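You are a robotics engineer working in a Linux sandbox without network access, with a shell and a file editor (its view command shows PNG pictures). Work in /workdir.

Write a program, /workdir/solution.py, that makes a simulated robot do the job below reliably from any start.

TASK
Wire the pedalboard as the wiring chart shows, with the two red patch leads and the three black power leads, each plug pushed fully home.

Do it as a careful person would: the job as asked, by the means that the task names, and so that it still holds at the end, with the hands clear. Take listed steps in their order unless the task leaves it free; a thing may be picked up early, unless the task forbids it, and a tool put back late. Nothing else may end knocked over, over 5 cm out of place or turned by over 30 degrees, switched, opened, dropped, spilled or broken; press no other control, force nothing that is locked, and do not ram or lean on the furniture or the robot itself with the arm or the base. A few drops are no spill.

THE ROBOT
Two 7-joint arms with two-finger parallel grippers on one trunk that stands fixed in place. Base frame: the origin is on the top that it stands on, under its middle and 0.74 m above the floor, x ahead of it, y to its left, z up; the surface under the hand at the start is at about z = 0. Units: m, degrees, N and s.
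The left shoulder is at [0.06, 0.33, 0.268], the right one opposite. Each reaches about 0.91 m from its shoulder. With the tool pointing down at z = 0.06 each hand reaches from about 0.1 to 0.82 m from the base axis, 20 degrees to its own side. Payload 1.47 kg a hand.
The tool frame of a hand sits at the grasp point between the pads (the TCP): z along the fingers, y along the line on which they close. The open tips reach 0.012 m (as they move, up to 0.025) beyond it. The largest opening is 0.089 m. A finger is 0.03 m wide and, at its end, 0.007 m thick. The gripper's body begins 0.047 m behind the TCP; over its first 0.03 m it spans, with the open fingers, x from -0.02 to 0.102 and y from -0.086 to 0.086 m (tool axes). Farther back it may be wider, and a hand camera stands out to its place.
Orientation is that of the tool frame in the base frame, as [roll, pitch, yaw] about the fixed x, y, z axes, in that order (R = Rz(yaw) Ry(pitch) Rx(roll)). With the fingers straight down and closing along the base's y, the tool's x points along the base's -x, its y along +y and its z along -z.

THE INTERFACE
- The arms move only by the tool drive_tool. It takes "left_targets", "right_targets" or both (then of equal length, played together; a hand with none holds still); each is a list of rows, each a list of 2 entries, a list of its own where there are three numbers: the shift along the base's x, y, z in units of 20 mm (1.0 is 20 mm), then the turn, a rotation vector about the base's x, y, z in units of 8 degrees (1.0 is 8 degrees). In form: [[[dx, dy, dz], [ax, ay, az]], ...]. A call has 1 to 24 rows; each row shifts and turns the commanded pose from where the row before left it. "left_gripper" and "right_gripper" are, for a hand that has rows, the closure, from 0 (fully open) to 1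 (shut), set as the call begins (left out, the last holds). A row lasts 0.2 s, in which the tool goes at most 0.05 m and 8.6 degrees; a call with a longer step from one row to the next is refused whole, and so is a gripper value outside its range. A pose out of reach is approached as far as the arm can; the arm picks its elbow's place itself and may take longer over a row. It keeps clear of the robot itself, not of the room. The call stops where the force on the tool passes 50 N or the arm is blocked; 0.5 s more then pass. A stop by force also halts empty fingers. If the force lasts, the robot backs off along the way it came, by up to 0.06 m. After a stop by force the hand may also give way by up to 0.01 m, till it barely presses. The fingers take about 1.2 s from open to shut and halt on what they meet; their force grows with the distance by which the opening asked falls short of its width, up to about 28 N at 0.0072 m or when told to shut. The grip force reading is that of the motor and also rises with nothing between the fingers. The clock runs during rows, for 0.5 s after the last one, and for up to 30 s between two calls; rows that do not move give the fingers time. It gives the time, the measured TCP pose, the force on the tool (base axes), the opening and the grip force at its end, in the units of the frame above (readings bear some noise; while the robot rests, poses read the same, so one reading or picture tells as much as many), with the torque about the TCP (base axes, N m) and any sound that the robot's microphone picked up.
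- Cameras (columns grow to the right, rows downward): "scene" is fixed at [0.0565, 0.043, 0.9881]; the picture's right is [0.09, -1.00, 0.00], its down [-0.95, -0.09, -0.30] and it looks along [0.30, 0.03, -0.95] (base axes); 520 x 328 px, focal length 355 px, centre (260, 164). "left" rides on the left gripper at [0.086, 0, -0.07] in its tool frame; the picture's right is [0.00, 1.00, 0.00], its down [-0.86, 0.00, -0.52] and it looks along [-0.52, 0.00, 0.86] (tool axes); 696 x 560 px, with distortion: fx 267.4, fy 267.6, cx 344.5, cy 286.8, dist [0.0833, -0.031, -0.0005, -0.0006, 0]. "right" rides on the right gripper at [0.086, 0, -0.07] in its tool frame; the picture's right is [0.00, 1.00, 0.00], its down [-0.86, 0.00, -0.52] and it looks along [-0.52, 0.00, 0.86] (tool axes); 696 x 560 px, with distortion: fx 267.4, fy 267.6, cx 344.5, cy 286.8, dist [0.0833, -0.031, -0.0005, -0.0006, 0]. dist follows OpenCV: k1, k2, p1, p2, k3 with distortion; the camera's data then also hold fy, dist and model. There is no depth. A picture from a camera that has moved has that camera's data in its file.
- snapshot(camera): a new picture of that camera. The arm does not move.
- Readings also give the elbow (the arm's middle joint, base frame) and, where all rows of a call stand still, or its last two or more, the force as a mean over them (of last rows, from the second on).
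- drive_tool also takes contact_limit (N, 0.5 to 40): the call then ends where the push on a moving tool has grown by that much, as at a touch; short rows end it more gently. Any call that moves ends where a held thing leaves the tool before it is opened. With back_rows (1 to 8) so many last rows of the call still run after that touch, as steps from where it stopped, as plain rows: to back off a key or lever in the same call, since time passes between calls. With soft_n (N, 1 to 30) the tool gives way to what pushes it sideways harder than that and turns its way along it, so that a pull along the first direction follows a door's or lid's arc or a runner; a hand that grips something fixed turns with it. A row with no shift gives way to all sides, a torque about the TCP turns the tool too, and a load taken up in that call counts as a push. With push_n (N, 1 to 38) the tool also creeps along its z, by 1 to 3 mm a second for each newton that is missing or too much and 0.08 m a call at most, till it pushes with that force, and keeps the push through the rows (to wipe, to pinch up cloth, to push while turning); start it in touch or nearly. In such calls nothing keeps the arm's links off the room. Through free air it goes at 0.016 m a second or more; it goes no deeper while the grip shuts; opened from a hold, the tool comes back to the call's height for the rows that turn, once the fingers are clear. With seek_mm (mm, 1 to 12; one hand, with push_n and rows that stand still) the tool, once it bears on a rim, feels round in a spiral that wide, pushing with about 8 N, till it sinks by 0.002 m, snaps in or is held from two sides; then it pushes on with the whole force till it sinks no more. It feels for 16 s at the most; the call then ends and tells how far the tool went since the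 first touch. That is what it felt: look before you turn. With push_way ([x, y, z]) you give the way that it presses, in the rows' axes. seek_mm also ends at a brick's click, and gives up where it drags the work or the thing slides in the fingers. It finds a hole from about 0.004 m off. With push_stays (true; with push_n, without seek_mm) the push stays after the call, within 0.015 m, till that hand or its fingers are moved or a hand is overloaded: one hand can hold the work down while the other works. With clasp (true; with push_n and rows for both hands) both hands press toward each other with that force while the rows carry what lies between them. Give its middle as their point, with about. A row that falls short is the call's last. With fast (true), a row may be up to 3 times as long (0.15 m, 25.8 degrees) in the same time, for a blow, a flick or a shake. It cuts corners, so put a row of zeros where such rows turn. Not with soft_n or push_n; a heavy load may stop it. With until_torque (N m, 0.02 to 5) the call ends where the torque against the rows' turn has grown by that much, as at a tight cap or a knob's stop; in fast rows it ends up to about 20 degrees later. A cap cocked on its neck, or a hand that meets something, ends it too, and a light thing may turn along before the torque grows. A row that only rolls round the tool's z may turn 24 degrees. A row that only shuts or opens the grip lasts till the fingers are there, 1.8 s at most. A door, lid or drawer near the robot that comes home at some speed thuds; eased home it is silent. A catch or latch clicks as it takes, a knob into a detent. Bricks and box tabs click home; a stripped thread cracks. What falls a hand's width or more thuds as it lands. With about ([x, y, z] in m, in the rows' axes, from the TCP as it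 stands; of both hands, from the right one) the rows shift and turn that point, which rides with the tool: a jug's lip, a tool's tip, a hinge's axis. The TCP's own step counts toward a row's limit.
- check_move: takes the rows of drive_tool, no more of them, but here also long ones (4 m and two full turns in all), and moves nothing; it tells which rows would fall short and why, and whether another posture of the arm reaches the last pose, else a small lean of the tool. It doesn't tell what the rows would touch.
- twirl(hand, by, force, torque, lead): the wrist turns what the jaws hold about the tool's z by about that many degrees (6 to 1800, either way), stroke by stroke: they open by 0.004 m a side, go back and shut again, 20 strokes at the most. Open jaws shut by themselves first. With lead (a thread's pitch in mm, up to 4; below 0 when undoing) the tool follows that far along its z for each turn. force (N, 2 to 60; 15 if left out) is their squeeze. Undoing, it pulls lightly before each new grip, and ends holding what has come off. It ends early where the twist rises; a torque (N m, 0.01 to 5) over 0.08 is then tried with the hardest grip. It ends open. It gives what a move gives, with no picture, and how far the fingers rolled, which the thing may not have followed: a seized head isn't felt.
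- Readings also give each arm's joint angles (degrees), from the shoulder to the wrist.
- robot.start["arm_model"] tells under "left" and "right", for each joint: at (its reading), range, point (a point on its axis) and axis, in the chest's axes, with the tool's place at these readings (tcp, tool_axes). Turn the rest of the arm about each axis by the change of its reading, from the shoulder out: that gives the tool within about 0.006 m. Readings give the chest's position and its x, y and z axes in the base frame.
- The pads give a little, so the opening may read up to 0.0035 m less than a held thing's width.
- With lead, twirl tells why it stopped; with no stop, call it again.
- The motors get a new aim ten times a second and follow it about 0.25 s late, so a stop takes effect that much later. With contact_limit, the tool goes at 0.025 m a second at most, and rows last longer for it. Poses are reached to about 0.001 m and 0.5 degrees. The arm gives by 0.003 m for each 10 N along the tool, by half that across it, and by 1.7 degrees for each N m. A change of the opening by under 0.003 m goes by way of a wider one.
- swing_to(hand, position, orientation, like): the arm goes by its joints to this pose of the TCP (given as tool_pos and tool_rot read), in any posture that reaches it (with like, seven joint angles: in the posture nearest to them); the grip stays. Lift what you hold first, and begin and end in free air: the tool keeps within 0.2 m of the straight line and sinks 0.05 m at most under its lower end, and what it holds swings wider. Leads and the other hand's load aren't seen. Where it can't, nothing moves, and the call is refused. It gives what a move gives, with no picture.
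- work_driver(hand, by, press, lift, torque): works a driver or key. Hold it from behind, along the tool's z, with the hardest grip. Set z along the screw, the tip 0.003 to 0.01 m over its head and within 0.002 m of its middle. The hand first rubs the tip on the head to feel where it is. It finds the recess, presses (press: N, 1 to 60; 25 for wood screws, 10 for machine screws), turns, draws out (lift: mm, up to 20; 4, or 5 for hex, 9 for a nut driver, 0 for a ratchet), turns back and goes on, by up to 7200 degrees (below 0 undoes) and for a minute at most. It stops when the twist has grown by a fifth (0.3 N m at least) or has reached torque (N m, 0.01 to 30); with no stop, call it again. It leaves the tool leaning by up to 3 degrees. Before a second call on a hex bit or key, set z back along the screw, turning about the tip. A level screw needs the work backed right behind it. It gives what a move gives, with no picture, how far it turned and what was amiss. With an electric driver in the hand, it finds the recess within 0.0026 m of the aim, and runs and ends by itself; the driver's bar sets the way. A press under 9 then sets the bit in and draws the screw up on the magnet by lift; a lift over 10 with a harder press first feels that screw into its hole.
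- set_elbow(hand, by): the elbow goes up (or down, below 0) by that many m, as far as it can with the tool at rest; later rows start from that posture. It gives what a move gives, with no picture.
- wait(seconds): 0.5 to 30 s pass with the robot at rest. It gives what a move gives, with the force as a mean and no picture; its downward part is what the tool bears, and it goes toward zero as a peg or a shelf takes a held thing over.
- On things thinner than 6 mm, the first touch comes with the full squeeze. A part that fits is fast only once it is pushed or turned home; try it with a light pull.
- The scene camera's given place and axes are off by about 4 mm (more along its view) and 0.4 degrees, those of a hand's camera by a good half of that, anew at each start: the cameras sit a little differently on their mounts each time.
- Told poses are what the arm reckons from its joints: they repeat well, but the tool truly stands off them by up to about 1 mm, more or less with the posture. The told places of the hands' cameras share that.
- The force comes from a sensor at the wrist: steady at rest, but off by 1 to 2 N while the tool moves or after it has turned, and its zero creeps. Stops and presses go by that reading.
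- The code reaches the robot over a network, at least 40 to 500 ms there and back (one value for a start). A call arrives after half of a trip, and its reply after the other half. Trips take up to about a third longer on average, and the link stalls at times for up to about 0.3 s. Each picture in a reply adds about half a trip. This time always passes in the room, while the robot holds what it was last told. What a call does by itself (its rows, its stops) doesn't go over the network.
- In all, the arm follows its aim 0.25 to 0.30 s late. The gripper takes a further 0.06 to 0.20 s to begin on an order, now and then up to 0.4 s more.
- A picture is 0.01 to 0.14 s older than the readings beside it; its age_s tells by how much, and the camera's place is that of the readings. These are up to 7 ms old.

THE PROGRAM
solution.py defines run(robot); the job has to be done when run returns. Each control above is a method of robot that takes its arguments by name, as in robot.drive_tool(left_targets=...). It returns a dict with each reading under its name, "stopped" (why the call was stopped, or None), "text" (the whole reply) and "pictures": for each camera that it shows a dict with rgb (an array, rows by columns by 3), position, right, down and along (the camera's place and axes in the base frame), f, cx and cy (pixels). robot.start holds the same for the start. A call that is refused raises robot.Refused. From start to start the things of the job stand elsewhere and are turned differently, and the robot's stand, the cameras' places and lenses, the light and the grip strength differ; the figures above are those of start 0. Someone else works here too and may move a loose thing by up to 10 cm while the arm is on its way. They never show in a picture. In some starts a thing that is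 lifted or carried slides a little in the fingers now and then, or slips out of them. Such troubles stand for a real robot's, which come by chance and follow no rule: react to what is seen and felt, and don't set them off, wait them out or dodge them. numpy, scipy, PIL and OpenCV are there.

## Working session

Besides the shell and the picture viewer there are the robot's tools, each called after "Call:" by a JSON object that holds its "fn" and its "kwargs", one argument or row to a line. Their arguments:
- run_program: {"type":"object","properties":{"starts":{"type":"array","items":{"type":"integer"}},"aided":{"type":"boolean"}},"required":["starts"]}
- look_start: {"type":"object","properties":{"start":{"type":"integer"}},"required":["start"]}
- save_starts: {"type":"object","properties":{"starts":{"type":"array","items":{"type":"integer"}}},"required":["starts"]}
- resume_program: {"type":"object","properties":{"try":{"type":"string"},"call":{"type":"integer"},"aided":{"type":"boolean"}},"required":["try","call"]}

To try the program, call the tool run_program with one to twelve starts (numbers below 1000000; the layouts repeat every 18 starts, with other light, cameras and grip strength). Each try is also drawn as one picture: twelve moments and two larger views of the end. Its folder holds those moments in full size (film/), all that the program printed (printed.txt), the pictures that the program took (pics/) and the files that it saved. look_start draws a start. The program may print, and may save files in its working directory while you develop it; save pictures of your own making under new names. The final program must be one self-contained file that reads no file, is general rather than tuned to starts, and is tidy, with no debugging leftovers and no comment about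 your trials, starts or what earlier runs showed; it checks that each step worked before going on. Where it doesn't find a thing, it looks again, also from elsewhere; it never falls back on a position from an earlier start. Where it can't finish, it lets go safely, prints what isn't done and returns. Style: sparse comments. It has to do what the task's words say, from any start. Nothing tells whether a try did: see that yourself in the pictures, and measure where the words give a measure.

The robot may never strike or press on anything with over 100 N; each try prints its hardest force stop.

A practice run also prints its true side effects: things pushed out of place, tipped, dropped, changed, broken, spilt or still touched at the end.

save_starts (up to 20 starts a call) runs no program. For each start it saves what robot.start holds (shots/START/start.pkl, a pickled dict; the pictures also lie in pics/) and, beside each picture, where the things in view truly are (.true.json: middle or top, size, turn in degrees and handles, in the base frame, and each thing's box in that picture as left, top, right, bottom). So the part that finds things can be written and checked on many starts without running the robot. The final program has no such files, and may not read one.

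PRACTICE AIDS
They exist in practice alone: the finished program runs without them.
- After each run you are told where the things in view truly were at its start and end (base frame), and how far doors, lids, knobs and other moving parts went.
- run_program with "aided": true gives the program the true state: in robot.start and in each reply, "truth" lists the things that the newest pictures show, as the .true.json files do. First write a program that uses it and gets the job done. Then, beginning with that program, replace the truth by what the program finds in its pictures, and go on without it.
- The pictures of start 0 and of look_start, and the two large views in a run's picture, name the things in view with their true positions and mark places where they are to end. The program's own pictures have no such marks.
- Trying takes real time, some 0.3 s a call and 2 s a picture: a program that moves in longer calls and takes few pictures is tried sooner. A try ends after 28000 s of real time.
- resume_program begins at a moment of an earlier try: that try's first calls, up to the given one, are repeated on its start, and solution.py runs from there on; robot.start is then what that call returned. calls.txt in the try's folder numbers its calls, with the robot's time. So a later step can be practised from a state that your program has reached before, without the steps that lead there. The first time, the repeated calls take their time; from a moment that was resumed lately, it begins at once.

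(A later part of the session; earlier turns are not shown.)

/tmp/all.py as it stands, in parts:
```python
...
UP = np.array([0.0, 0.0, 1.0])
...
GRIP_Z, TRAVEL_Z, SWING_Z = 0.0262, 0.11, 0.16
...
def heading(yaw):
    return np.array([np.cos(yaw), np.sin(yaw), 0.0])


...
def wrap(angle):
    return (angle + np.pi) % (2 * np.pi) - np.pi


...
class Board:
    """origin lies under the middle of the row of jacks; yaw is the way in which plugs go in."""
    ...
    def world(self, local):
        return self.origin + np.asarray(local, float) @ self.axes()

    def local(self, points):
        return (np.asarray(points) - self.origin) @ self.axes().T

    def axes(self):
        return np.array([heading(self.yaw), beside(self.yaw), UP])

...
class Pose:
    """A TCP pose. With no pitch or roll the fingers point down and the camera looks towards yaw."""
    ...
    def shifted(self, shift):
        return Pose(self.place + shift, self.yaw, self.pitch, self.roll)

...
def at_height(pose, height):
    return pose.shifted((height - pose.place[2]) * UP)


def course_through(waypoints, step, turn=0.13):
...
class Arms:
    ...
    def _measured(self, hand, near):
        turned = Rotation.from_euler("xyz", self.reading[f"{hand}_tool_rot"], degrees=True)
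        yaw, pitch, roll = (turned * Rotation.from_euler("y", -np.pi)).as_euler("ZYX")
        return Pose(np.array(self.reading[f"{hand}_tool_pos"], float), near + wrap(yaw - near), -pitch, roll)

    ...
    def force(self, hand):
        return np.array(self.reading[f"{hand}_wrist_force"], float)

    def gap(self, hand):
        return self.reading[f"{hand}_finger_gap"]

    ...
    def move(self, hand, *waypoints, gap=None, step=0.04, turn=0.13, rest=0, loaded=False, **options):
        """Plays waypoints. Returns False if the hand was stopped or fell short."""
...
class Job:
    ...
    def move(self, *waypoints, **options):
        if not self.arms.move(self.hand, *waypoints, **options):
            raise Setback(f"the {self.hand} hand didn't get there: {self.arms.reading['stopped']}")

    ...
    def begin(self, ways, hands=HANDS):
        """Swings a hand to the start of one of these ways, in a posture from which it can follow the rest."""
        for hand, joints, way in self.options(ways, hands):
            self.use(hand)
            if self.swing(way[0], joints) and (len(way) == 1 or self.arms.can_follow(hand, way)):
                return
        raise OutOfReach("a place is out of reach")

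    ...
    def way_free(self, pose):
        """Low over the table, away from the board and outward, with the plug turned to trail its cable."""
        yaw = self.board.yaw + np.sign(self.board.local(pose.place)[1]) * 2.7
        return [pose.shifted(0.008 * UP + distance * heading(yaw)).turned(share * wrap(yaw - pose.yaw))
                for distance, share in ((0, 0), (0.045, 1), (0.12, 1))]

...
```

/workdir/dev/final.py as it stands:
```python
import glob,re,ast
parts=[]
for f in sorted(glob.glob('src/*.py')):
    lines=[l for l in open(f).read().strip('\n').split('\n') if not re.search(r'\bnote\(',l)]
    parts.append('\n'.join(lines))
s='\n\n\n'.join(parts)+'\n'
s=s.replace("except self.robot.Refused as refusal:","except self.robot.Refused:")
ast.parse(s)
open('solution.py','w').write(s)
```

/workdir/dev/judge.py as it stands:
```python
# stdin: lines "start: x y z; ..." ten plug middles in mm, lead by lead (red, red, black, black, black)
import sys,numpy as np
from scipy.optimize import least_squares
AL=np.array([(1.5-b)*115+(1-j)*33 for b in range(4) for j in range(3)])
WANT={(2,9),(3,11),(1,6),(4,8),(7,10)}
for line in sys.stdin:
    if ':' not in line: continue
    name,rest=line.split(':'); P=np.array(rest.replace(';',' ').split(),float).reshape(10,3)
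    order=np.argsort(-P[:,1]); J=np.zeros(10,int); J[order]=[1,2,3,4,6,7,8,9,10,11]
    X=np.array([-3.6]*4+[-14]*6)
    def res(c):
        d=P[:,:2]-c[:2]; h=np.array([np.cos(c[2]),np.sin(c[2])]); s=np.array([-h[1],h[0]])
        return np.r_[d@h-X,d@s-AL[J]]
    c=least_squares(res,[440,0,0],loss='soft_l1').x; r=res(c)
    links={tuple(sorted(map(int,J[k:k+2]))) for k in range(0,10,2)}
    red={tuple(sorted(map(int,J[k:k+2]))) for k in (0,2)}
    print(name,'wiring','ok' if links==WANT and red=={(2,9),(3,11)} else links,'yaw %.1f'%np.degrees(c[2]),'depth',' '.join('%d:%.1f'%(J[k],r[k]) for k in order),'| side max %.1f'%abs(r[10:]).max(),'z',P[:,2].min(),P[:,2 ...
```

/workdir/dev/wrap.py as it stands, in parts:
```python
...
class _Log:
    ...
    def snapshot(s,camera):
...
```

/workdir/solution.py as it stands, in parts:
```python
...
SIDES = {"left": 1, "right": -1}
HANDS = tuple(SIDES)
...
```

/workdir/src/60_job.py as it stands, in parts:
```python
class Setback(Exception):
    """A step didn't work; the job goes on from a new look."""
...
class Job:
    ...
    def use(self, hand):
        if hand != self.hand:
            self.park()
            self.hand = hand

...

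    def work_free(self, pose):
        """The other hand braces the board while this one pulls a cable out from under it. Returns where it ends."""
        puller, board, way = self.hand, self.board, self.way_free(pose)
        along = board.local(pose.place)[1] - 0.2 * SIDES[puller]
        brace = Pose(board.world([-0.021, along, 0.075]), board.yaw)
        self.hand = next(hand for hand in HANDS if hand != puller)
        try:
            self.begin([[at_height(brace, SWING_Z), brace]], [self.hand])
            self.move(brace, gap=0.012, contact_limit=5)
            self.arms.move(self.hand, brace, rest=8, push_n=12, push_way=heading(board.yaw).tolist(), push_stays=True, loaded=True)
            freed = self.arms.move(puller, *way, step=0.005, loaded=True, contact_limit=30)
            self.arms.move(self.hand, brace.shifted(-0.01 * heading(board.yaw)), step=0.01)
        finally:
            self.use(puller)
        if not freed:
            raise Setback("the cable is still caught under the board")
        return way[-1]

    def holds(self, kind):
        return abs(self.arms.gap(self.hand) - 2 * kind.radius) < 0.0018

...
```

```bash
cd /workdir && cat > dev/exp_p1.py <<'E'
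def run(robot):
    job=Job(robot); A=job.arms; B=job.board=Board(np.array([0.432,0.034,0.0]),0.0956); h=job.hand='right'
    print(robot.start['text'])
    pose=A.aim[h]; z=A.force(h)
    pose=A.aim[h]=Pose(pose.place,B.yaw-1.8+wrap(pose.yaw-B.yaw+1.8),pose.pitch,pose.roll)
    course=course_through([pose,*job.way_free(pose)],0.005,0.13)
    for k,p in enumerate(course[1:]):
        ok=A.move(h,p,loaded=True)
        f=(A.force(h)-z)@B.axes().T; print(k,np.round(B.local(A.pose(h).place)*1000).astype(int),f.round(0),round(A.gap(h)*1000,1),np.round(B.local(A.pose('left').place)*1000).astype(int),A.force('left').round(),A.sounds,A.reading['stopped']); A.sounds=''
        if k%3==0: robot.snapshot(camera='right')
        if np.linalg.norm(f)>32 or A.gap(h)<0.003 or not ok: break
    robot.snapshot(camera='scene')
E
cat src/*.py > /tmp/all.py; (cat /tmp/all.py; echo; echo "def note(*a): pass"; cat dev/exp_p1.py) > solution.py; sed -n 1,45p src/48_chain.py
```

```text
OUT_OF_REACH = 10


@dataclass
class Pose:
    """A TCP pose. With no pitch or roll the fingers point down and the camera looks towards yaw."""
    place: np.ndarray
    yaw: float
    pitch: float = 0.0
    roll: float = 0.0

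    def rotation(self):
        return Rotation.from_euler("ZYX", [self.yaw, -self.pitch, self.roll]) * Rotation.from_euler("y", np.pi)

    def numbers(self):
        return np.r_[self.place, self.yaw, self.pitch, self.roll]

    def shifted(self, shift):
        return Pose(self.place + shift, self.yaw, self.pitch, self.roll)

    def turned(self, yaw=0.0, pitch=0.0):
        return Pose(self.place, self.yaw + yaw, self.pitch + pitch, self.roll)

    def point(self, in_tool):
        return self.place + self.rotation().apply(in_tool)

    @staticmethod
    def of(numbers):
        return Pose(np.array(numbers[:3]), *numbers[3:])

    @staticmethod
    def putting(in_tool, place, yaw, pitch=0.0, roll=0.0):
        """The pose that brings a point of the tool to a place."""
        pose = Pose(np.zeros(3), yaw, pitch, roll)
        return pose.shifted(place - pose.point(in_tool))


def at_height(pose, height):
    return pose.shifted((height - pose.place[2]) * UP)


def course_through(waypoints, step, turn=0.13):
    course = [waypoints[0]]
    for start, goal in zip(waypoints, waypoints[1:]):
        change = goal.numbers() - start.numbers()
```

Call:
{"fn": "resume_program", "kwargs": {
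  "try": "runs/038_start3007",
  "call": 43,
  "aided": true
}}

```text
start 3007: the program ran to its end; ended at 105 s after 39 calls; force stops 0; side effects: pb board is still touched; pb lead2 b is still touched; picture: runs/040_start3007/film.png
truly, at the start (base frame, m): red patch lead middle [0.349, -0.003, 0.004]; patch plug middle [0.341, 0.237, 0.007], turned 11.0 degrees; patch plug middle [0.325, -0.244, 0.007], turned 176.0 degrees; red patch lead middle [0.275, 0.081, 0.003]; patch plug middle [0.281, 0.323, 0.007], turned 12.0 degrees; patch plug middle [0.268, -0.161, 0.007], turned 159.0 degrees; black power lead middle [0.427, -0.077, 0.002]; power plug middle [0.369, 0.101, 0.005], turned 18.0 degrees; power plug middle [0.482, -0.255, 0.005], turned -162.0 degrees; black power lead middle [0.327, -0.037, 0.002]; power plug middle [0.306, 0.143, 0.005], turned 166.0 degrees; power plug middle [0.374, -0.217, 0.005], turned 5.0 degrees; black power lead middle [0.187, 0.073, 0.002]; power plug middle [0.171, 0.26, 0.005], turned -175.0 degrees; power plug middle [0.205, -0.112, 0.005], turned 6.0 degrees; pedalboard middle [0.488, 0.039, 0.04], turned -85.0 degrees
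truly, at the end (base frame, m): red patch lead middle [0.349, -0.003, 0.004]; patch plug middle [0.341, 0.237, 0.007], turned 11.0 degrees; patch plug middle [0.325, -0.244, 0.007], turned 176.0 degrees; red patch lead middle [0.275, 0.081, 0.003]; patch plug middle [0.281, 0.323, 0.007], turned 12.0 degrees; patch plug middle [0.268, -0.161, 0.007], turned 159.0 degrees; black power lead middle [0.418, -0.149, 0.003]; power plug middle [0.396, 0.035, 0.006], turned -178.0 degrees; power plug middle [0.378, -0.315, 0.013], turned 111.0 degrees; black power lead middle [0.327, -0.037, 0.002]; power plug middle [0.306, 0.143, 0.005], turned 166.0 degrees; power plug middle [0.374, -0.217, 0.005], turned 5.0 degrees; black power lead middle [0.187, 0.073, 0.002]; power plug middle [0.171, 0.26, 0.005], turned -175.0 degrees; pedalboard middle [0.495, 0.036, 0.039], turned -83.0 degrees; wiring chart middle [0.661, 0.02, 0.191], turned -90.0 degrees
ean force: [0.03, -0.08, -0.03]
right_ft_torque: [0.0, 0.03, 0.01]
right_finger_gap: 0.0107
right_grip_force: 27.9
right_joint angles: [8.1, 14.5, 2.2, 137.4, -1.1, 28.3, -95.8]
right_elbow: [0.1831, -0.311, 0.5389]
left joints allow a turn about the tool's z of: [80.0, -340.0]
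chest position: [0.0001, -0.0001, 0.2681]
chest axes: [[1.0, 0.0, 0.0], [0.0, 1.0, 0.0], [0.0, 0.0, 1.0]]
0 [  23 -290   30] [-1.  0. -0.] 10.7 [-15 -91  74] [-11.  -0.   3.]  None
1 [  22 -289   34] [-0.  1. -1.] 10.7 [-15 -91  74] [-11.  -0.   3.]  None
2 [  19 -290   33] [-1.  2. -2.] 10.7 [-15 -91  74] [-11.  -1.   2.]  None
3 [  15 -291   34] [-1.  3. -2.] 10.7 [-14 -91  74] [-11.  -1.   2.]  None
4 [  12 -292   33] [-0.  4. -2.] 10.7 [-14 -92  74] [-11.  -1.   2.]  None
5 [   7 -293   34] [ 0.  6. -3.] 10.7 [-13 -92  74] [-10.  -2.   1.]  None
6 [   4 -294   33] [ 1.  7. -3.] 10.7 [-10 -92  74] [-10.  -2.   1.]  None
7 [   1 -294   33] [ 2.  9. -4.] 10.7 [ -9 -93  74] [-9. -4.  0.]  None
8 [  -2 -294   34] [ 2. 11. -4.] 10.7 [ -7 -93  74] [-10.  -3.   2.]  None
9 [  -5 -294   33] [ 4. 14. -5.] 10.7 [ -7 -93  74] [-12.  -2.   2.]  None
10 [  -8 -294   34] [ 5. 19. -6.] 10.7 [ -7 -93  74] [-12.  -2.   2.]  None
11 [ -12 -295   34] [ 5. 20. -6.] 11.1 [ -7 -94  73] [-11.  -3.   2.]  None
12 [ -15 -297   34] [ 4. 21. -6.] 11.1 [ -7 -94  73] [-12.  -3.   2.]  None
13 [ -20 -300   34] [ 5. 20. -5.] 11.1 [ -7 -94  73] [-12.  -3.   2.]  None
14 [ -23 -301   35] [ 6. 20. -5.] 11.1 [ -7 -94  73] [-12.  -3.   1.]  None
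15 [ -28 -305   35] [ 6. 19. -5.] 11.1 [ -7 -94  73] [-11.  -4.   1.]  None
16 [ -32 -308   36] [ 7. 17. -5.] 11.1 [ -7 -93  72] [-11.  -5.  -0.]  None
17 [ -40 -320   34] [ 1. -4. -1.] 10.7 [ -8 -93  71] [-11.  -5.  -3.]  None
18 [ -44 -322   34] [ 1. -4. -1.] 10.7 [ -8 -93  71] [-11.  -5.  -3.]  None
19 [ -49 -324   34] [ 1. -4. -1.] 10.7 [ -8 -93  71] [-12.  -5.  -3.]  None
20 [ -54 -326   34] [ 1. -4. -1.] 10.7 [ -8 -93  71] [-11.  -5.  -3.]  None
21 [ -58 -329   34] [ 1. -3. -1.] 10.7 [ -8 -93  71] [-12.  -5.  -2.]  None
22 [ -63 -331   34] [ 1. -4. -1.] 10.7 [ -8 -93  71] [-12.  -5.  -3.]  None
23 [ -67 -333   34] [ 1. -3. -1.] 10.7 [ -8 -93  71] [-12.  -5.  -2.]  None
24 [ -72 -335   34] [ 1. -4. -0.] 10.7 [ -8 -93  71] [-12.  -5.  -2.]  None
25 [ -76 -337   34] [ 1. -3. -1.] 10.7 [ -8 -93  71] [-12.  -5.  -3.]  None
26 [ -81 -340   34] [ 1. -4. -1.] 10.7 [ -8 -93  71] [-12.  -5.  -2.]  None
27 [ -86 -342   34] [ 1. -3. -1.] 10.7 [ -8 -93  71] [-12.  -5.  -2.]  None
```

```bash
cd /workdir && cat > dev/exp_p2.py <<'E'
def run(robot):
    job=Job(robot); A=job.arms; B=job.board=Board(np.array([0.432,0.034,0.0]),0.0956); h='right'
    pose=A.aim[h]; z=A.force(h)
    pose=A.aim[h]=Pose(pose.place,B.yaw-1.8+wrap(pose.yaw-B.yaw+1.8),pose.pitch,pose.roll)
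    job.hand='left'; A.aim['left']=A._measured('left',0.5)
    brace=Pose(B.world([-0.021,ALONG,0.07]),B.yaw)
    job.begin([[at_height(brace,SWING_Z),brace]],['left']); job.move(brace,gap=0.012,contact_limit=5)
    way=heading(B.yaw).tolist()
    def show(k):
        print(k,np.round(B.local(A.pose(h).place)*1000).astype(int),((A.force(h)-z)@B.axes().T).round(0),round(A.gap(h)*1000,1),'L',np.round(B.local(A.pose('left').place)*1000,1),(A.force('left')@B.axes().T).round(1),A.sounds,A.reading['stopped']); A.sounds=''
    A.move('left',brace,rest=8,push_n=PUSH,push_way=way,push_stays=True,loaded=True); show('push')
    for k in range(6):
        A.move('left',A.aim['left'].shifted(0.002*UP),step=0.001,push_n=PUSH,push_way=way,push_stays=True,loaded=True); show('up%d'%k)
    robot.snapshot(camera='left')
    course=course_through([pose,*job.way_free(pose)],0.01,0.13)
    for k,p in enumerate(course[1:]):
        ok=A.move(h,p,loaded=True); show(k)
        if np.linalg.norm(A.force(h)-z)>32 or A.gap(h)<0.003 or not ok: break
    A.move('left',A.aim['left'].shifted(-0.01*UP),step=0.001,push_n=PUSH,push_way=way,loaded=True); show('down')
    A.move('left',brace.shifted(-0.01*heading(B.yaw)),step=0.01); show('off')
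    robot.snapshot(camera='scene')
ALONG=-0.035; PUSH=9
E
(cat /tmp/all.py; echo; echo "def note(*a): pass"; cat dev/exp_p2.py) > solution.py
```

```text
(no output)
```

Call:
{"fn": "resume_program", "kwargs": {
  "try": "runs/038_start3007",
  "call": 39,
  "aided": true
}}

```text
start 3007: the program ran to its end; ended at 106 s after 34 calls; force stops 0; side effects: pb lead2 b is still touched; picture: runs/041_start3007/film.png
truly, at the start (base frame, m): red patch lead middle [0.349, -0.003, 0.004]; patch plug middle [0.341, 0.237, 0.007], turned 11.0 degrees; patch plug middle [0.325, -0.244, 0.007], turned 176.0 degrees; red patch lead middle [0.275, 0.081, 0.003]; patch plug middle [0.281, 0.323, 0.007], turned 12.0 degrees; patch plug middle [0.268, -0.161, 0.007], turned 159.0 degrees; black power lead middle [0.427, -0.077, 0.002]; power plug middle [0.369, 0.101, 0.005], turned 18.0 degrees; power plug middle [0.482, -0.255, 0.005], turned -162.0 degrees; black power lead middle [0.327, -0.037, 0.002]; power plug middle [0.306, 0.143, 0.005], turned 166.0 degrees; power plug middle [0.374, -0.217, 0.005], turned 5.0 degrees; black power lead middle [0.187, 0.073, 0.002]; power plug middle [0.171, 0.26, 0.005], turned -175.0 degrees; power plug middle [0.205, -0.112, 0.005], turned 6.0 degrees; pedalboard middle [0.488, 0.039, 0.04], turned -85.0 degrees
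truly, at the end (base frame, m): red patch lead middle [0.349, -0.003, 0.004]; patch plug middle [0.341, 0.237, 0.007], turned 11.0 degrees; patch plug middle [0.325, -0.244, 0.007], turned 176.0 degrees; red patch lead middle [0.275, 0.081, 0.003]; patch plug middle [0.281, 0.323, 0.007], turned 12.0 degrees; patch plug middle [0.268, -0.161, 0.007], turned 159.0 degrees; black power lead middle [0.419, -0.146, 0.003]; power plug middle [0.399, 0.038, 0.006], turned -169.0 degrees; power plug middle [0.377, -0.315, 0.013], turned 120.0 degrees; black power lead middle [0.327, -0.037, 0.002]; power plug middle [0.306, 0.143, 0.005], turned 166.0 degrees; power plug middle [0.374, -0.217, 0.005], turned 5.0 degrees; black power lead middle [0.187, 0.073, 0.002]; power plug middle [0.171, 0.26, 0.005], turned -175.0 degrees; pedalboard middle [0.495, 0.035, 0.039], turned -83.0 degrees; wiring chart middle [0.661, 0.02, 0.191], turned -90.0 degrees
push [  23 -290   26] [ 0. -0.  0.] 10.7 L [-16.4 -35.1  70.2] [-9.3  1.6  3. ]  None
up0 [  23 -290   26] [ 0. -0.  0.] 10.7 L [-16.4 -34.9  70.4] [-7.8  0.2  0. ]  None
up1 [  23 -290   26] [ 0. -0.  0.] 10.7 L [-15.3 -34.9  72.2] [-7.3 -0.6 -1.3]  None
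up2 [  23 -290   26] [ 1. -0.  0.] 10.7 L [-15.1 -34.8  72.5] [-8.1 -1.2 -3.1]  None
up3 [  23 -290   26] [ 0. -0.  0.] 10.7 L [-15.1 -34.5  73.5] [-9.9 -0.9 -4. ]  None
up4 [  23 -290   26] [ 0. -0.  0.] 10.7 L [-15.1 -34.5  75.6] [-9.3 -0.1 -4. ]  None
up5 [  23 -290   26] [ 0. -0.  0.] 10.7 L [-14.8 -34.3  77.7] [-8.1 -0.4 -4.5]  None
0 [  23 -289   34] [-0.  1. -0.] 10.7 L [-14.7 -34.2  78.4] [-8.8 -0.1 -3.4]  None
1 [  19 -290   34] [-0.  2. -1.] 10.7 L [-14.6 -34.2  78.5] [-8.6 -0.3 -3.6]  None
2 [  15 -291   34] [-0.  3. -1.] 10.7 L [-14.6 -34.3  78.5] [-8.5 -0.3 -3.3]  None
3 [  12 -292   33] [-0.  4. -2.] 10.7 L [-14.4 -34.3  78.7] [-8.5 -0.3 -3.2]  None
4 [   8 -293   33] [-0.  6. -2.] 10.7 L [-14.2 -34.5  78.9] [-7.7 -0.5 -3.1]  None
5 [   4 -293   33] [ 0.  7. -3.] 10.7 L [-13.  -34.9  79.2] [-7.9 -0.1 -2.2]  None
6 [   1 -294   33] [ 1. 10. -4.] 10.7 L [-12.6 -35.   79.7] [-8.6 -0.5 -1.5]  None
7 [  -3 -295   34] [ 2. 11. -4.] 10.7 L [-10.8 -35.7  80.4] [-7.3 -2.4 -2.4]  None
8 [  -6 -296   33] [ 2. 11. -3.] 10.7 L [-10.  -35.6  80.5] [-10.2   0.1   1.3]  None
9 [ -10 -297   34] [ 3. 13. -4.] 10.7 L [ -9.1 -36.3  80.8] [-8.2 -2.6 -1.4]  None
10 [ -13 -299   34] [ 4. 14. -4.] 10.7 L [ -8.2 -36.4  81.3] [-9.2 -1.8 -0.5]  None
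11 [ -16 -300   34] [ 4. 15. -4.] 10.7 L [ -8.2 -36.4  81.3] [-9.2 -1.9 -0.6]  None
12 [ -24 -304   34] [ 5. 15. -4.] 11.1 L [ -8.2 -36.5  81.1] [-9.3 -2.4 -1.2]  None
13 [ -32 -308   35] [ 6. 14. -4.] 11.1 L [ -8.3 -36.5  81. ] [-9.2 -2.2 -1.3]  None
14 [ -43 -320   34] [ 1. -3. -1.] 10.7 L [ -9.1 -36.   80. ] [-10.2  -1.5  -2.1]  None
15 [ -52 -325   34] [ 1. -4. -0.] 10.7 L [ -9.2 -35.9  80. ] [-8.8 -2.6 -2.3]  None
16 [ -60 -328   34] [ 1. -4. -1.] 10.7 L [ -9.2 -35.9  80. ] [-8.7 -2.5 -2.4]  None
17 [ -69 -333   34] [ 1. -4. -0.] 10.7 L [ -9.2 -35.8  80. ] [-8.8 -2.6 -2.6]  None
18 [ -77 -337   34] [ 1. -4. -0.] 10.7 L [ -9.2 -35.8  80. ] [-8.9 -2.6 -2.6]  None
19 [ -85 -341   34] [ 1. -4. -1.] 10.7 L [ -9.2 -35.8  80. ] [-8.9 -2.8 -2.6]  None
down [ -85 -341   34] [ 1. -4. -1.] 10.7 L [ -9.6 -36.4  75.2] [-8.4 -1.1  5.4]  None
off [ -85 -341   34] [ 1. -4. -0.] 10.7 L [-26.1 -32.6  68.4] [ 0.3 -0.  -0.4]  None
```

```bash
cd /workdir && sed -i 's/ALONG=-0.035; PUSH=9/ALONG=-0.04; PUSH=19/; s/ALONG,0.07\]/ALONG,0.066]/; s/range(6)/range(7)/; s/shifted(0.002\*UP),step=0.001/shifted(0.003*UP),step=0.001/' dev/exp_p2.py && (cat /tmp/all.py; echo; echo "def note(*a): pass"; cat dev/exp_p2.py) > solution.py
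```

```text
(no output)
```

Call:
{"fn": "resume_program", "kwargs": {
  "try": "runs/038_start3007",
  "call": 39,
  "aided": true
}}

```text
start 3007: the program ran to its end; ended at 108 s after 35 calls; force stops 0; side effects: pb lead2 b is still touched; picture: runs/042_start3007/film.png
truly, at the start (base frame, m): red patch lead middle [0.349, -0.003, 0.004]; patch plug middle [0.341, 0.237, 0.007], turned 11.0 degrees; patch plug middle [0.325, -0.244, 0.007], turned 176.0 degrees; red patch lead middle [0.275, 0.081, 0.003]; patch plug middle [0.281, 0.323, 0.007], turned 12.0 degrees; patch plug middle [0.268, -0.161, 0.007], turned 159.0 degrees; black power lead middle [0.427, -0.077, 0.002]; power plug middle [0.369, 0.101, 0.005], turned 18.0 degrees; power plug middle [0.482, -0.255, 0.005], turned -162.0 degrees; black power lead middle [0.327, -0.037, 0.002]; power plug middle [0.306, 0.143, 0.005], turned 166.0 degrees; power plug middle [0.374, -0.217, 0.005], turned 5.0 degrees; black power lead middle [0.187, 0.073, 0.002]; power plug middle [0.171, 0.26, 0.005], turned -175.0 degrees; power plug middle [0.205, -0.112, 0.005], turned 6.0 degrees; pedalboard middle [0.488, 0.039, 0.04], turned -85.0 degrees
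truly, at the end (base frame, m): red patch lead middle [0.349, -0.003, 0.004]; patch plug middle [0.341, 0.237, 0.007], turned 11.0 degrees; patch plug middle [0.325, -0.244, 0.007], turned 176.0 degrees; red patch lead middle [0.275, 0.081, 0.003]; patch plug middle [0.281, 0.323, 0.007], turned 12.0 degrees; patch plug middle [0.268, -0.161, 0.007], turned 159.0 degrees; black power lead middle [0.42, -0.147, 0.004]; power plug middle [0.397, 0.036, 0.006], turned 17.0 degrees; power plug middle [0.377, -0.314, 0.013], turned 121.0 degrees; black power lead middle [0.327, -0.037, 0.002]; power plug middle [0.306, 0.143, 0.005], turned 166.0 degrees; power plug middle [0.374, -0.217, 0.005], turned 5.0 degrees; black power lead middle [0.187, 0.073, 0.002]; power plug middle [0.171, 0.26, 0.005], turned -175.0 degrees; pedalboard middle [0.503, 0.041, 0.039], turned -85.0 degrees; wiring chart middle [0.661, 0.02, 0.191], turned -90.0 degrees
26] [ 0. -0.  0.] 10.7 L [-14.8 -41.2  66.8] [-18.1   1.9   2.6]  None
up1 [  23 -290   26] [ 0. -1.  0.] 10.7 L [-14.1 -40.7  67.1] [-16.2  -1.6  -3.5]  None
up2 [  23 -290   26] [ 0. -1.  0.] 10.7 L [-13.9 -40.8  67.4] [-18.6  -0.5  -5.5]  None
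up3 [  23 -290   26] [ 0. -3.  0.] 10.7 L [ -8.4 -39.9  71.6] [-14.9  -0.7  -5.8]  None
up4 [  23 -289   26] [ 0. -1.  0.] 10.7 L [ -3.9 -39.7  73.8] [-17.2   0.3  -6.4]  None
up5 [  23 -289   26] [ 0. -0.  0.] 10.7 L [ -1.8 -39.   75.3] [-17.8   0.6  -6.6]  None
up6 [  23 -289   26] [0. 0. 1.] 10.7 L [ -0.3 -38.9  78.8] [-18.2   0.2  -7.4]  None
0 [  23 -289   34] [ 0.  2. -1.] 10.7 L [ -0.3 -38.9  78.9] [-18.8   1.2  -7. ]  None
1 [  19 -291   34] [ 0.  1. -1.] 10.7 L [ -0.2 -39.   79. ] [-18.5   0.9  -7.1]  None
2 [  16 -293   34] [ 1.  0. -0.] 10.7 L [ -0.2 -39.   79. ] [-18.9   1.1  -6.4]  None
3 [  12 -295   34] [ 1. -0. -0.] 10.7 L [ -0.2 -39.   78.9] [-18.6   0.9  -6.9]  None
4 [   8 -296   34] [ 1. -1. -0.] 10.7 L [ -0.2 -39.   78.9] [-18.6   1.   -6.7]  None
5 [   4 -298   34] [ 1. -1. -1.] 10.7 L [ -0.2 -39.   78.9] [-18.6   1.1  -6.7]  None
6 [   1 -299   34] [ 1. -2. -1.] 10.7 L [ -0.2 -39.   78.9] [-18.8   1.   -6.9]  None
7 [  -3 -301   34] [ 1. -1. -1.] 10.7 L [ -0.2 -39.   78.9] [-18.6   1.   -6.8]  None
8 [  -7 -304   33] [ 1. -2. -1.] 10.7 L [ -0.2 -39.   78.9] [-18.6   1.   -6.7]  None
9 [ -11 -305   34] [ 1. -2. -1.] 10.7 L [ -0.2 -39.   78.9] [-18.7   0.9  -6.9]  None
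10 [ -14 -306   34] [ 1. -3. -1.] 10.7 L [ -0.2 -39.   79. ] [-18.5   1.   -6.9]  None
11 [ -18 -309   34] [ 1. -2. -1.] 10.7 L [ -0.2 -39.   79. ] [-18.8   1.   -6.4]  None
12 [ -26 -313   34] [ 2. -2. -1.] 10.7 L [ -0.2 -39.   79. ] [-18.9   1.1  -6.9]  None
13 [ -34 -316   34] [ 2. -2. -1.] 10.7 L [ -0.2 -39.   79. ] [-18.7   1.1  -6.7]  None
14 [ -44 -321   34] [ 2. -3. -1.] 10.7 L [ -0.2 -39.   79.1] [-18.8   0.9  -6.8]  None
15 [ -52 -325   34] [ 1. -4. -1.] 10.7 L [ -0.2 -39.   79. ] [-18.9   0.8  -6.8]  None
16 [ -60 -329   34] [ 1. -4. -0.] 10.7 L [ -0.2 -39.   78.9] [-18.9   1.   -6.9]  None
17 [ -69 -333   34] [ 1. -4. -1.] 10.7 L [ -0.3 -38.9  78.9] [-18.9   0.8  -6.8]  None
18 [ -77 -337   34] [ 1. -4. -1.] 10.7 L [ -0.3 -38.9  78.9] [-18.9   0.9  -6.9]  None
19 [ -86 -341   34] [ 1. -4. -0.] 10.7 L [ -0.3 -38.9  79. ] [-19.2   0.8  -6.7]  None
down [ -86 -341   34] [ 1. -4. -0.] 10.7 L [ -1.8 -39.   75.6] [-21.9   5.8   4.8]  None
off [ -86 -341   34] [ 1. -4. -0.] 10.7 L [-19.  -40.7  69.4] [ 0.2 -0.1 -0.2]  None
```

```bash
cd /workdir && python - <<'E'
p='src/60_job.py'; s=open(p).read()
a=s.index('    def work_free(self, pose):'); b=s.index('    def holds(self, kind):')
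s=s[:a]+'''    def tip_board(self, along):
        """Presses on a pedal's front and rises, so that friction takes the weight off the board's front edge. Returns the way back."""
        arms, hand, way = self.arms, self.hand, heading(self.board.yaw)
        start = Pose(self.board.world([-0.021, along, 0.068]), self.board.yaw)
        self.begin([[at_height(start, SWING_Z), start]], [hand])
        self.move(start, gap=0.012, contact_limit=5)
        for rise in [0] + [0.003] * 9:
            arms.move(hand, arms.aim[hand].shifted(rise * UP), step=0.001, rest=0 if rise else 5, push_n=19, push_way=way.tolist())
            moved = arms.pose(hand).place - start.place
            note("tip", np.round(moved @ self.board.axes().T * 1000, 1), np.round(arms.force(hand) @ self.board.axes().T, 1))
            if moved @ way > 0.028 or moved[2] > 0.011:
                break
        return at_height(arms.aim[hand], start.place[2]).shifted(-0.012 * way)

    def work_free(self, pose):
        """The other hand tips the board while this one draws a cable out from under it. Returns where it ends."""
        puller, side, way = self.hand, SIDES[self.hand], self.way_free(pose)
        self.hand = next(hand for hand in HANDS if hand != puller)
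        try:
            back = self.tip_board(side * min(side * self.board.local(pose.place)[1] - 0.2, 0.04))
            freed = self.arms.move(puller, *way, step=0.005, loaded=True, contact_limit=12)
            self.arms.move(self.hand, back, step=0.001, loaded=True)
        finally:
            self.use(puller)
        if not freed:
            raise Setback("the cable is still caught under the board")
        return way[-1]

'''+s[b:]
open(p,'w').write(s)
E
cat > dev/exp_p3.py <<'E'
def note(*a): print(*a)
def run(robot):
    job=Job(robot); A=job.arms; B=job.board=Board(np.array([0.432,0.034,0.0]),0.0956); h='right'
    pose=A.aim[h]; z=A.force(h)
    pose=A.aim[h]=Pose(pose.place,B.yaw-1.8+wrap(pose.yaw-B.yaw+1.8),pose.pitch,pose.roll)
    job.hand='left'; A.aim['left']=A._measured('left',0.5)
    def show(k):
        print(k,np.round(B.local(A.pose(h).place)*1000).astype(int),((A.force(h)-z)@B.axes().T).round(0),round(A.gap(h)*1000,1),'L',np.round(B.local(A.pose('left').place)*1000,1),(A.force('left')@B.axes().T).round(1),A.sounds,A.reading['stopped']); A.sounds=''
    back=job.tip_board(-0.04)
    course=course_through([pose,*job.way_free(pose)],0.01,0.13)
    for k,p in enumerate(course[2::2]):
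        ok=A.move(h,p,step=0.005,loaded=True,contact_limit=12); show(k)
        if not ok: break
    for k,p in enumerate(course_through([A.aim['left'],back],0.004)[1:]):
        A.move('left',p,step=0.001,loaded=True); show('back')
    robot.snapshot(camera='scene')
E
cat src/*.py dev/exp_p3.py > solution.py; sed -n 42,52p src/48_chain.py
```

```text
def course_through(waypoints, step, turn=0.13):
    course = [waypoints[0]]
    for start, goal in zip(waypoints, waypoints[1:]):
        change = goal.numbers() - start.numbers()
        count = max(1, int(np.ceil(max(np.linalg.norm(change[:3]) / step, np.linalg.norm(change[3:]) / turn))))
        course += [Pose.of(start.numbers() + change * (k + 1) / count) for k in range(count)]
    return course


class Chain:
    """An arm's kinematics, worked for many postures at once."""
```

Call:
{"fn": "resume_program", "kwargs": {
  "try": "runs/038_start3007",
  "call": 39,
  "aided": true
}}

```text
start 3007: the program ran to its end; ended at 106 s after 27 calls; force stops 0; side effects: pb lead2 b is still touched; picture: runs/043_start3007/film.png
truly, at the start (base frame, m): red patch lead middle [0.349, -0.003, 0.004]; patch plug middle [0.341, 0.237, 0.007], turned 11.0 degrees; patch plug middle [0.325, -0.244, 0.007], turned 176.0 degrees; red patch lead middle [0.275, 0.081, 0.003]; patch plug middle [0.281, 0.323, 0.007], turned 12.0 degrees; patch plug middle [0.268, -0.161, 0.007], turned 159.0 degrees; black power lead middle [0.427, -0.077, 0.002]; power plug middle [0.369, 0.101, 0.005], turned 18.0 degrees; power plug middle [0.482, -0.255, 0.005], turned -162.0 degrees; black power lead middle [0.327, -0.037, 0.002]; power plug middle [0.306, 0.143, 0.005], turned 166.0 degrees; power plug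 middle [0.374, -0.217, 0.005], turned 5.0 degrees; black power lead middle [0.187, 0.073, 0.002]; power plug middle [0.171, 0.26, 0.005], turned -175.0 degrees; power plug middle [0.205, -0.112, 0.005], turned 6.0 degrees; pedalboard middle [0.488, 0.039, 0.04], turned -85.0 degrees
truly, at the end (base frame, m): red patch lead middle [0.349, -0.003, 0.004]; patch plug middle [0.341, 0.237, 0.007], turned 11.0 degrees; patch plug middle [0.325, -0.244, 0.007], turned 176.0 degrees; red patch lead middle [0.275, 0.081, 0.003]; patch plug middle [0.281, 0.323, 0.007], turned 12.0 degrees; patch plug middle [0.268, -0.161, 0.007], turned 159.0 degrees; black power lead middle [0.423, -0.15, 0.004]; power plug middle [0.394, 0.032, 0.006], turned 18.0 degrees; power plug middle [0.378, -0.314, 0.013], turned 119.0 degrees; black power lead middle [0.327, -0.037, 0.002]; power plug middle [0.306, 0.143, 0.005], turned 166.0 degrees; power plug middle [0.374, -0.217, 0.005], turned 5.0 degrees; black power lead middle [0.187, 0.073, 0.002]; power plug middle [0.171, 0.26, 0.005], turned -175.0 degrees; power plug middle [0.205, -0.112, 0.005], turned 6.0 degrees; pedalboard middle [0.504, 0.042, 0.039], turned -85.0 degrees
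options [(np.float64(0.0), 'left', [44, 8, 0, 119, 0, 53, -131], 0)]
tip [ 6.  -2.   0.6] [-19.4   3.4   8. ]
tip [ 6.3 -1.7  1. ] [-17.9   0.5   2.5]
tip [ 7.2 -1.7  1.1] [-15.4  -1.9  -3.5]
tip [ 7.5 -1.4  1.9] [-17.9  -2.6  -6.8]
tip [14.4 -0.9  5.8] [-14.8  -0.6  -6.5]
tip [16.6 -0.7  7.8] [-16.9  -0.8  -7.1]
tip [18.4  0.3 10.2] [-17.5  -0.   -7.2]
tip [20.9  0.8 13.9] [-17.5   2.   -6.3]
0 [  19 -291   34] [ 1. -0.  0.] 10.7 L [ -0.1 -39.2  82. ] [-17.7   2.3  -6.3]  None
1 [  12 -294   35] [ 1. -1. -0.] 10.7 L [ -0.1 -39.2  82. ] [-17.6   2.2  -6. ]  None
2 [   4 -298   34] [ 0. -1.  0.] 10.7 L [ -0.1 -39.2  82. ] [-17.8   2.1  -6.1]  None
3 [  -4 -302   34] [ 0. -0. -0.] 10.7 L [ -0.1 -39.2  82. ] [-17.5   2.5  -6. ]  None
4 [ -10 -305   34] [ 0. -1.  0.] 10.7 L [ -0.  -39.2  82. ] [-17.5   2.3  -6. ]  None
5 [ -17 -309   34] [ 0. -0. -0.] 10.7 L [ -0.  -39.2  82.1] [-17.5   2.1  -6.5]  None
6 [ -34 -317   35] [ 0. -0.  0.] 10.7 L [ -0.  -39.2  82.1] [-17.5   2.2  -6.3]  None
7 [ -51 -325   34] [1. 0. 0.] 10.7 L [ -0.  -39.2  82.1] [-17.6   2.4  -6.1]  None
8 [ -68 -332   34] [0. 0. 0.] 10.7 L [ -0.  -39.2  82.1] [-17.6   2.2  -6. ]  None
9 [ -85 -340   34] [ 1. -0. -0.] 10.7 L [ -0.  -39.2  82.1] [-17.5   2.3  -5.9]  None
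back [ -85 -340   34] [1. 0. 0.] 10.7 L [ -0.2 -39.2  82. ] [-14.6   2.7  -2.2]  None
back [ -85 -340   34] [ 0. -0.  0.] 10.7 L [ -0.3 -39.7  81.8] [-13.6   4.3   1.8]  None
back [ -85 -340   34] [ 1. -0. -0.] 10.7 L [ -0.4 -40.9  81.2] [-10.8   2.6   2.6]  None
back [ -85 -340   34] [ 0. -0.  0.] 10.7 L [ -0.7 -41.4  79.8] [-5.8  1.2  1.5]  None
back [ -85 -340   34] [ 0. -0.  0.] 10.7 L [ -9.  -38.7  67.5] [ 0.1 -0.5  0. ]  None
```

```bash
cd /workdir && python - <<'E'
p='src/60_job.py'; s=open(p).read()
s=s.replace('''"""Presses on a pedal's front and rises, so that friction takes the weight off the board's front edge. Returns the way back."""''','''"""Presses on a pedal's front and rises, so that friction lifts the board's front edge. Returns the pose that sets it down."""''')
open(p,'w').write(s)
E
python dev/final.py && awk 'length>140' solution.py; python -c "import solution"; rm -rf __pycache__; cp solution.py dev/solution_v12.py; md5sum solution.py; diff dev/solution_v11.py solution.py
```

```text
093cc5955ecb5f89c5c86ae2d53b06ac  solution.py
1447a1448,1460
>     def tip_board(self, along):
>         """Presses on a pedal's front and rises, so that friction lifts the board's front edge. Returns the pose that sets it down."""
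>         arms, hand, way = self.arms, self.hand, heading(self.board.yaw)
>         start = Pose(self.board.world([-0.021, along, 0.068]), self.board.yaw)
>         self.begin([[at_height(start, SWING_Z), start]], [hand])
>         self.move(start, gap=0.012, contact_limit=5)
>         for rise in [0] + [0.003] * 9:
>             arms.move(hand, arms.aim[hand].shifted(rise * UP), step=0.001, rest=0 if rise else 5, push_n=19, push_way=way.tolist())
>             moved = arms.pose(hand).place - start.place
>             if moved @ way > 0.028 or moved[2] > 0.011:
>                 break
>         return at_height(arms.aim[hand], start.place[2]).shifted(-0.012 * way)
> 
1449,1452c1462,1463
<         """The other hand braces the board while this one pulls a cable out from under it. Returns where it ends."""
<         puller, board, way = self.hand, self.board, self.way_free(pose)
<         along = board.local(pose.place)[1] - 0.2 * SIDES[puller]
<         brace = Pose(board.world([-0.021, along, 0.075]), board.yaw)
---
>         """The other hand tips the board while this one draws a cable out from under it. Returns where it ends."""
>         puller, side, way = self.hand, SIDES[self.hand], self.way_free(pose)
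1455,1459c1466,1468
<             self.begin([[at_height(brace, SWING_Z), brace]], [self.hand])
<             self.move(brace, gap=0.012, contact_limit=5)
<             self.arms.move(self.hand, brace, rest=8, push_n=12, push_way=heading(board.yaw).tolist(), push_stays=True, loaded=True)
<             freed = self.arms.move(puller, *way, step=0.005, loaded=True, contact_limit=30)
<             self.arms.move(self.hand, brace.shifted(-0.01 * heading(board.yaw)), step=0.01)
---
>             back = self.tip_board(side * min(side * self.board.local(pose.place)[1] - 0.2, 0.04))
>             freed = self.arms.move(puller, *way, step=0.005, loaded=True, contact_limit=12)
>             self.arms.move(self.hand, back, step=0.001, loaded=True)
```

Call:
{"fn": "run_program", "kwargs": {
  "starts": [3025,3043,3061]
}}

```text
start 3025: the program ran to its end; ended at 836 s after 434 calls; force stops 0; side effects: none; picture: runs/044_start3025/film.png
truly, at the start (base frame, m): red patch lead middle [0.349, -0.003, 0.004]; patch plug middle [0.341, 0.237, 0.007], turned 11.0 degrees; patch plug middle [0.325, -0.244, 0.007], turned 176.0 degrees; red patch lead middle [0.275, 0.081, 0.003]; patch plug middle [0.281, 0.323, 0.007], turned 12.0 degrees; patch plug middle [0.268, -0.161, 0.007], turned 159.0 degrees; black power lead middle [0.427, -0.077, 0.002]; power plug middle [0.369, 0.101, 0.005], turned 18.0 degrees; power plug middle [0.482, -0.255, 0.005], turned -162.0 degrees; black power lead middle [0.327, -0.037, 0.002]; power plug middle [0.306, 0.143, 0.005], turned 166.0 degrees; power plug middle [0.374, -0.217, 0.005], turned 5.0 degrees; black power lead middle [0.187, 0.073, 0.002]; power plug middle [0.171, 0.26, 0.005], turned -175.0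 degrees; power plug middle [0.205, -0.112, 0.005], turned 6.0 degrees; cream control knob middle [0.398, 0.378, 0.01], turned -90.0 degrees
truly, at the end (base frame, m): red patch lead middle [0.338, -0.034, 0.02]; patch plug middle [0.431, 0.124, 0.034], turned -85.0 degrees; patch plug middle [0.459, -0.169, 0.034], turned -84.0 degrees; red patch lead middle [0.329, 0.024, 0.017]; patch plug middle [0.426, 0.173, 0.034], turned 80.0 degrees; patch plug middle [0.453, -0.104, 0.034], turned -86.0 degrees; black power lead middle [0.344, -0.083, 0.021]; power plug middle [0.435, -0.023, 0.034], turned -85.0 degrees; power plug middle [0.446, -0.138, 0.034], turned -84.0 degrees; black power lead middle [0.341, -0.006, 0.019]; power plug middle [0.424, 0.09, 0.034], turned -84.0 degrees; power plug middle [0.438, -0.056, 0.034], turned 98.0 degrees; black power lead middle [0.334, 0.095, 0.022]; power plug middle [0.413, 0.205, 0.034], turned -85.0 degrees; power plug middle [0.432, 0.01, 0.034], turned 96.0 degrees
Trying again: the left hand didn't get there: stopped in row 13 (left hand): the force on the tool changed by as much as was asked; the commanded pose now lies on the row's line, as far along as the tool got

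start 3043: the program ran to its end; ended at 761 s after 425 calls; force stops 0; side effects: none; picture: runs/044_start3043/film.png
truly, at the start (base frame, m): red patch lead middle [0.349, -0.003, 0.004]; patch plug middle [0.341, 0.237, 0.007], turned 11.0 degrees; patch plug middle [0.325, -0.244, 0.007], turned 176.0 degrees; red patch lead middle [0.275, 0.081, 0.003]; patch plug middle [0.281, 0.323, 0.007], turned 12.0 degrees; patch plug middle [0.268, -0.161, 0.007], turned 159.0 degrees; black power lead middle [0.427, -0.077, 0.002]; power plug middle [0.369, 0.101, 0.005], turned 18.0 degrees; power plug middle [0.482, -0.255, 0.005], turned -162.0 degrees; black power lead middle [0.327, -0.037, 0.002]; power plug middle [0.306, 0.143, 0.005], turned 166.0 degrees; power plug middle [0.374, -0.217, 0.005], turned 5.0 degrees; black power lead middle [0.187, 0.073, 0.002]; power plug middle [0.171, 0.26, 0.005], turned -175.0 degrees; power plug middle [0.205, -0.112, 0.005], turned 6.0 degrees; pedalboard middle [0.488, 0.039, 0.04], turned -85.0 degrees
truly, at the end (base frame, m): red patch lead middle [0.343, -0.025, 0.016]; patch plug middle [0.439, 0.128, 0.034], turned -83.0 degrees; patch plug middle [0.46, -0.167, 0.034], turned -87.0 degrees; red patch lead middle [0.334, 0.03, 0.018]; patch plug middle [0.435, 0.176, 0.034], turned -83.0 degrees; patch plug middle [0.455, -0.101, 0.034], turned -86.0 degrees; black power lead middle [0.347, -0.002, 0.018]; power plug middle [0.431, 0.094, 0.034], turned 94.0 degrees; power plug middle [0.441, -0.053, 0.034], turned 94.0 degrees; black power lead middle [0.346, -0.089, 0.019]; power plug middle [0.439, -0.02, 0.034], turned -84.0 degrees; power plug middle [0.447, -0.134,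 0.034], turned -155.0 degrees; black power lead middle [0.341, 0.101, 0.021]; power plug middle [0.423, 0.209, 0.034], turned -86.0 degrees; power plug middle [0.437, 0.013, 0.034], turned 95.0 degrees

start 3061: the program ran to its end; ended at 841 s after 427 calls; force stops 0; side effects: none; picture: runs/044_start3061/film.png
truly, at the start (base frame, m): red patch lead middle [0.349, -0.003, 0.004]; patch plug middle [0.341, 0.237, 0.007], turned 11.0 degrees; patch plug middle [0.325, -0.244, 0.007], turned 176.0 degrees; red patch lead middle [0.275, 0.081, 0.003]; patch plug middle [0.281, 0.323, 0.007], turned 12.0 degrees; patch plug middle [0.268, -0.161, 0.007], turned 159.0 degrees; black power lead middle [0.427, -0.077, 0.002]; power plug middle [0.369, 0.101, 0.005], turned 18.0 degrees; power plug middle [0.482, -0.255, 0.005], turned -162.0 degrees; black power lead middle [0.327, -0.037, 0.002]; power plug middle [0.306, 0.143, 0.005], turned 166.0 degrees; power plug middle [0.374, -0.217, 0.005], turned 5.0 degrees; black power lead middle [0.187, 0.073, 0.002]; power plug middle [0.171, 0.26, 0.005], turned -175.0 degrees; power plug middle [0.205, -0.112, 0.005], turned 6.0 degrees; cream control knob middle [0.398, 0.378, 0.01], turned -90.0 degrees
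truly, at the end (base frame, m): red patch lead middle [0.339, -0.033, 0.02]; patch plug middle [0.432, 0.125, 0.034], turned -85.0 degrees; patch plug middle [0.459, -0.169, 0.034], turned -84.0 degrees; red patch lead middle [0.33, 0.026, 0.016]; patch plug middle [0.428, 0.174, 0.034], turned -18.0 degrees; patch plug middle [0.453, -0.103, 0.034], turned -86.0 degrees; black power lead middle [0.344, -0.083, 0.022]; power plug middle [0.436, -0.022, 0.034], turned -87.0 degrees; power plug middle [0.446, -0.137, 0.034], turned -84.0 degrees; black power lead middle [0.341, -0.001, 0.018]; power plug middle [0.425, 0.091, 0.034], turned -84.0 degrees; power plug middle [0.439, -0.055, 0.034], turned 98.0 degrees; black power lead middle [0.335, 0.096, 0.022]; power plug middle [0.415, 0.206, 0.034], turned -85.0 degrees; power plug middle [0.433, 0.01, 0.034], turned 96.0 degrees
```

```bash
cd /workdir && python dev/judge.py <<E
3025: 431 124 34;459 -169 34;426 173 34;453 -104 34;435 -23 34;446 -138 34;424 90 34;438 -56 34;413 205 34;432 10 34
3043: 439 128 34;460 -167 34;435 176 34;455 -101 34;431 94 34;441 -53 34;439 -20 34;447 -134 34;423 209 34;437 13 34
3061: 432 125 34;459 -169 34;428 174 34;453 -103 34;436 -22 34;446 -137 34;425 91 34;439 -55 34;415 206 34;433 10 34
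E
md5sum solution.py
```

```text
3025 wiring ok yaw 5.5 depth 1:0.1 2:-0.4 3:-0.1 4:0.1 6:0.4 7:0.2 8:0.0 9:-0.1 10:0.1 11:-0.3 | side max 1.0 z 34.0 34.0
3043 wiring ok yaw 4.1 depth 1:0.2 2:-0.5 3:0.1 4:0.1 6:0.4 7:0.0 8:-0.3 9:-0.1 10:-0.0 11:0.2 | side max 1.0 z 34.0 34.0
3061 wiring ok yaw 5.2 depth 1:0.2 2:-0.1 3:-0.6 4:-0.2 6:0.4 7:0.5 8:0.5 9:-0.3 10:0.0 11:-0.3 | side max 0.8 z 34.0 34.0
093cc5955ecb5f89c5c86ae2d53b06ac  solution.py
```

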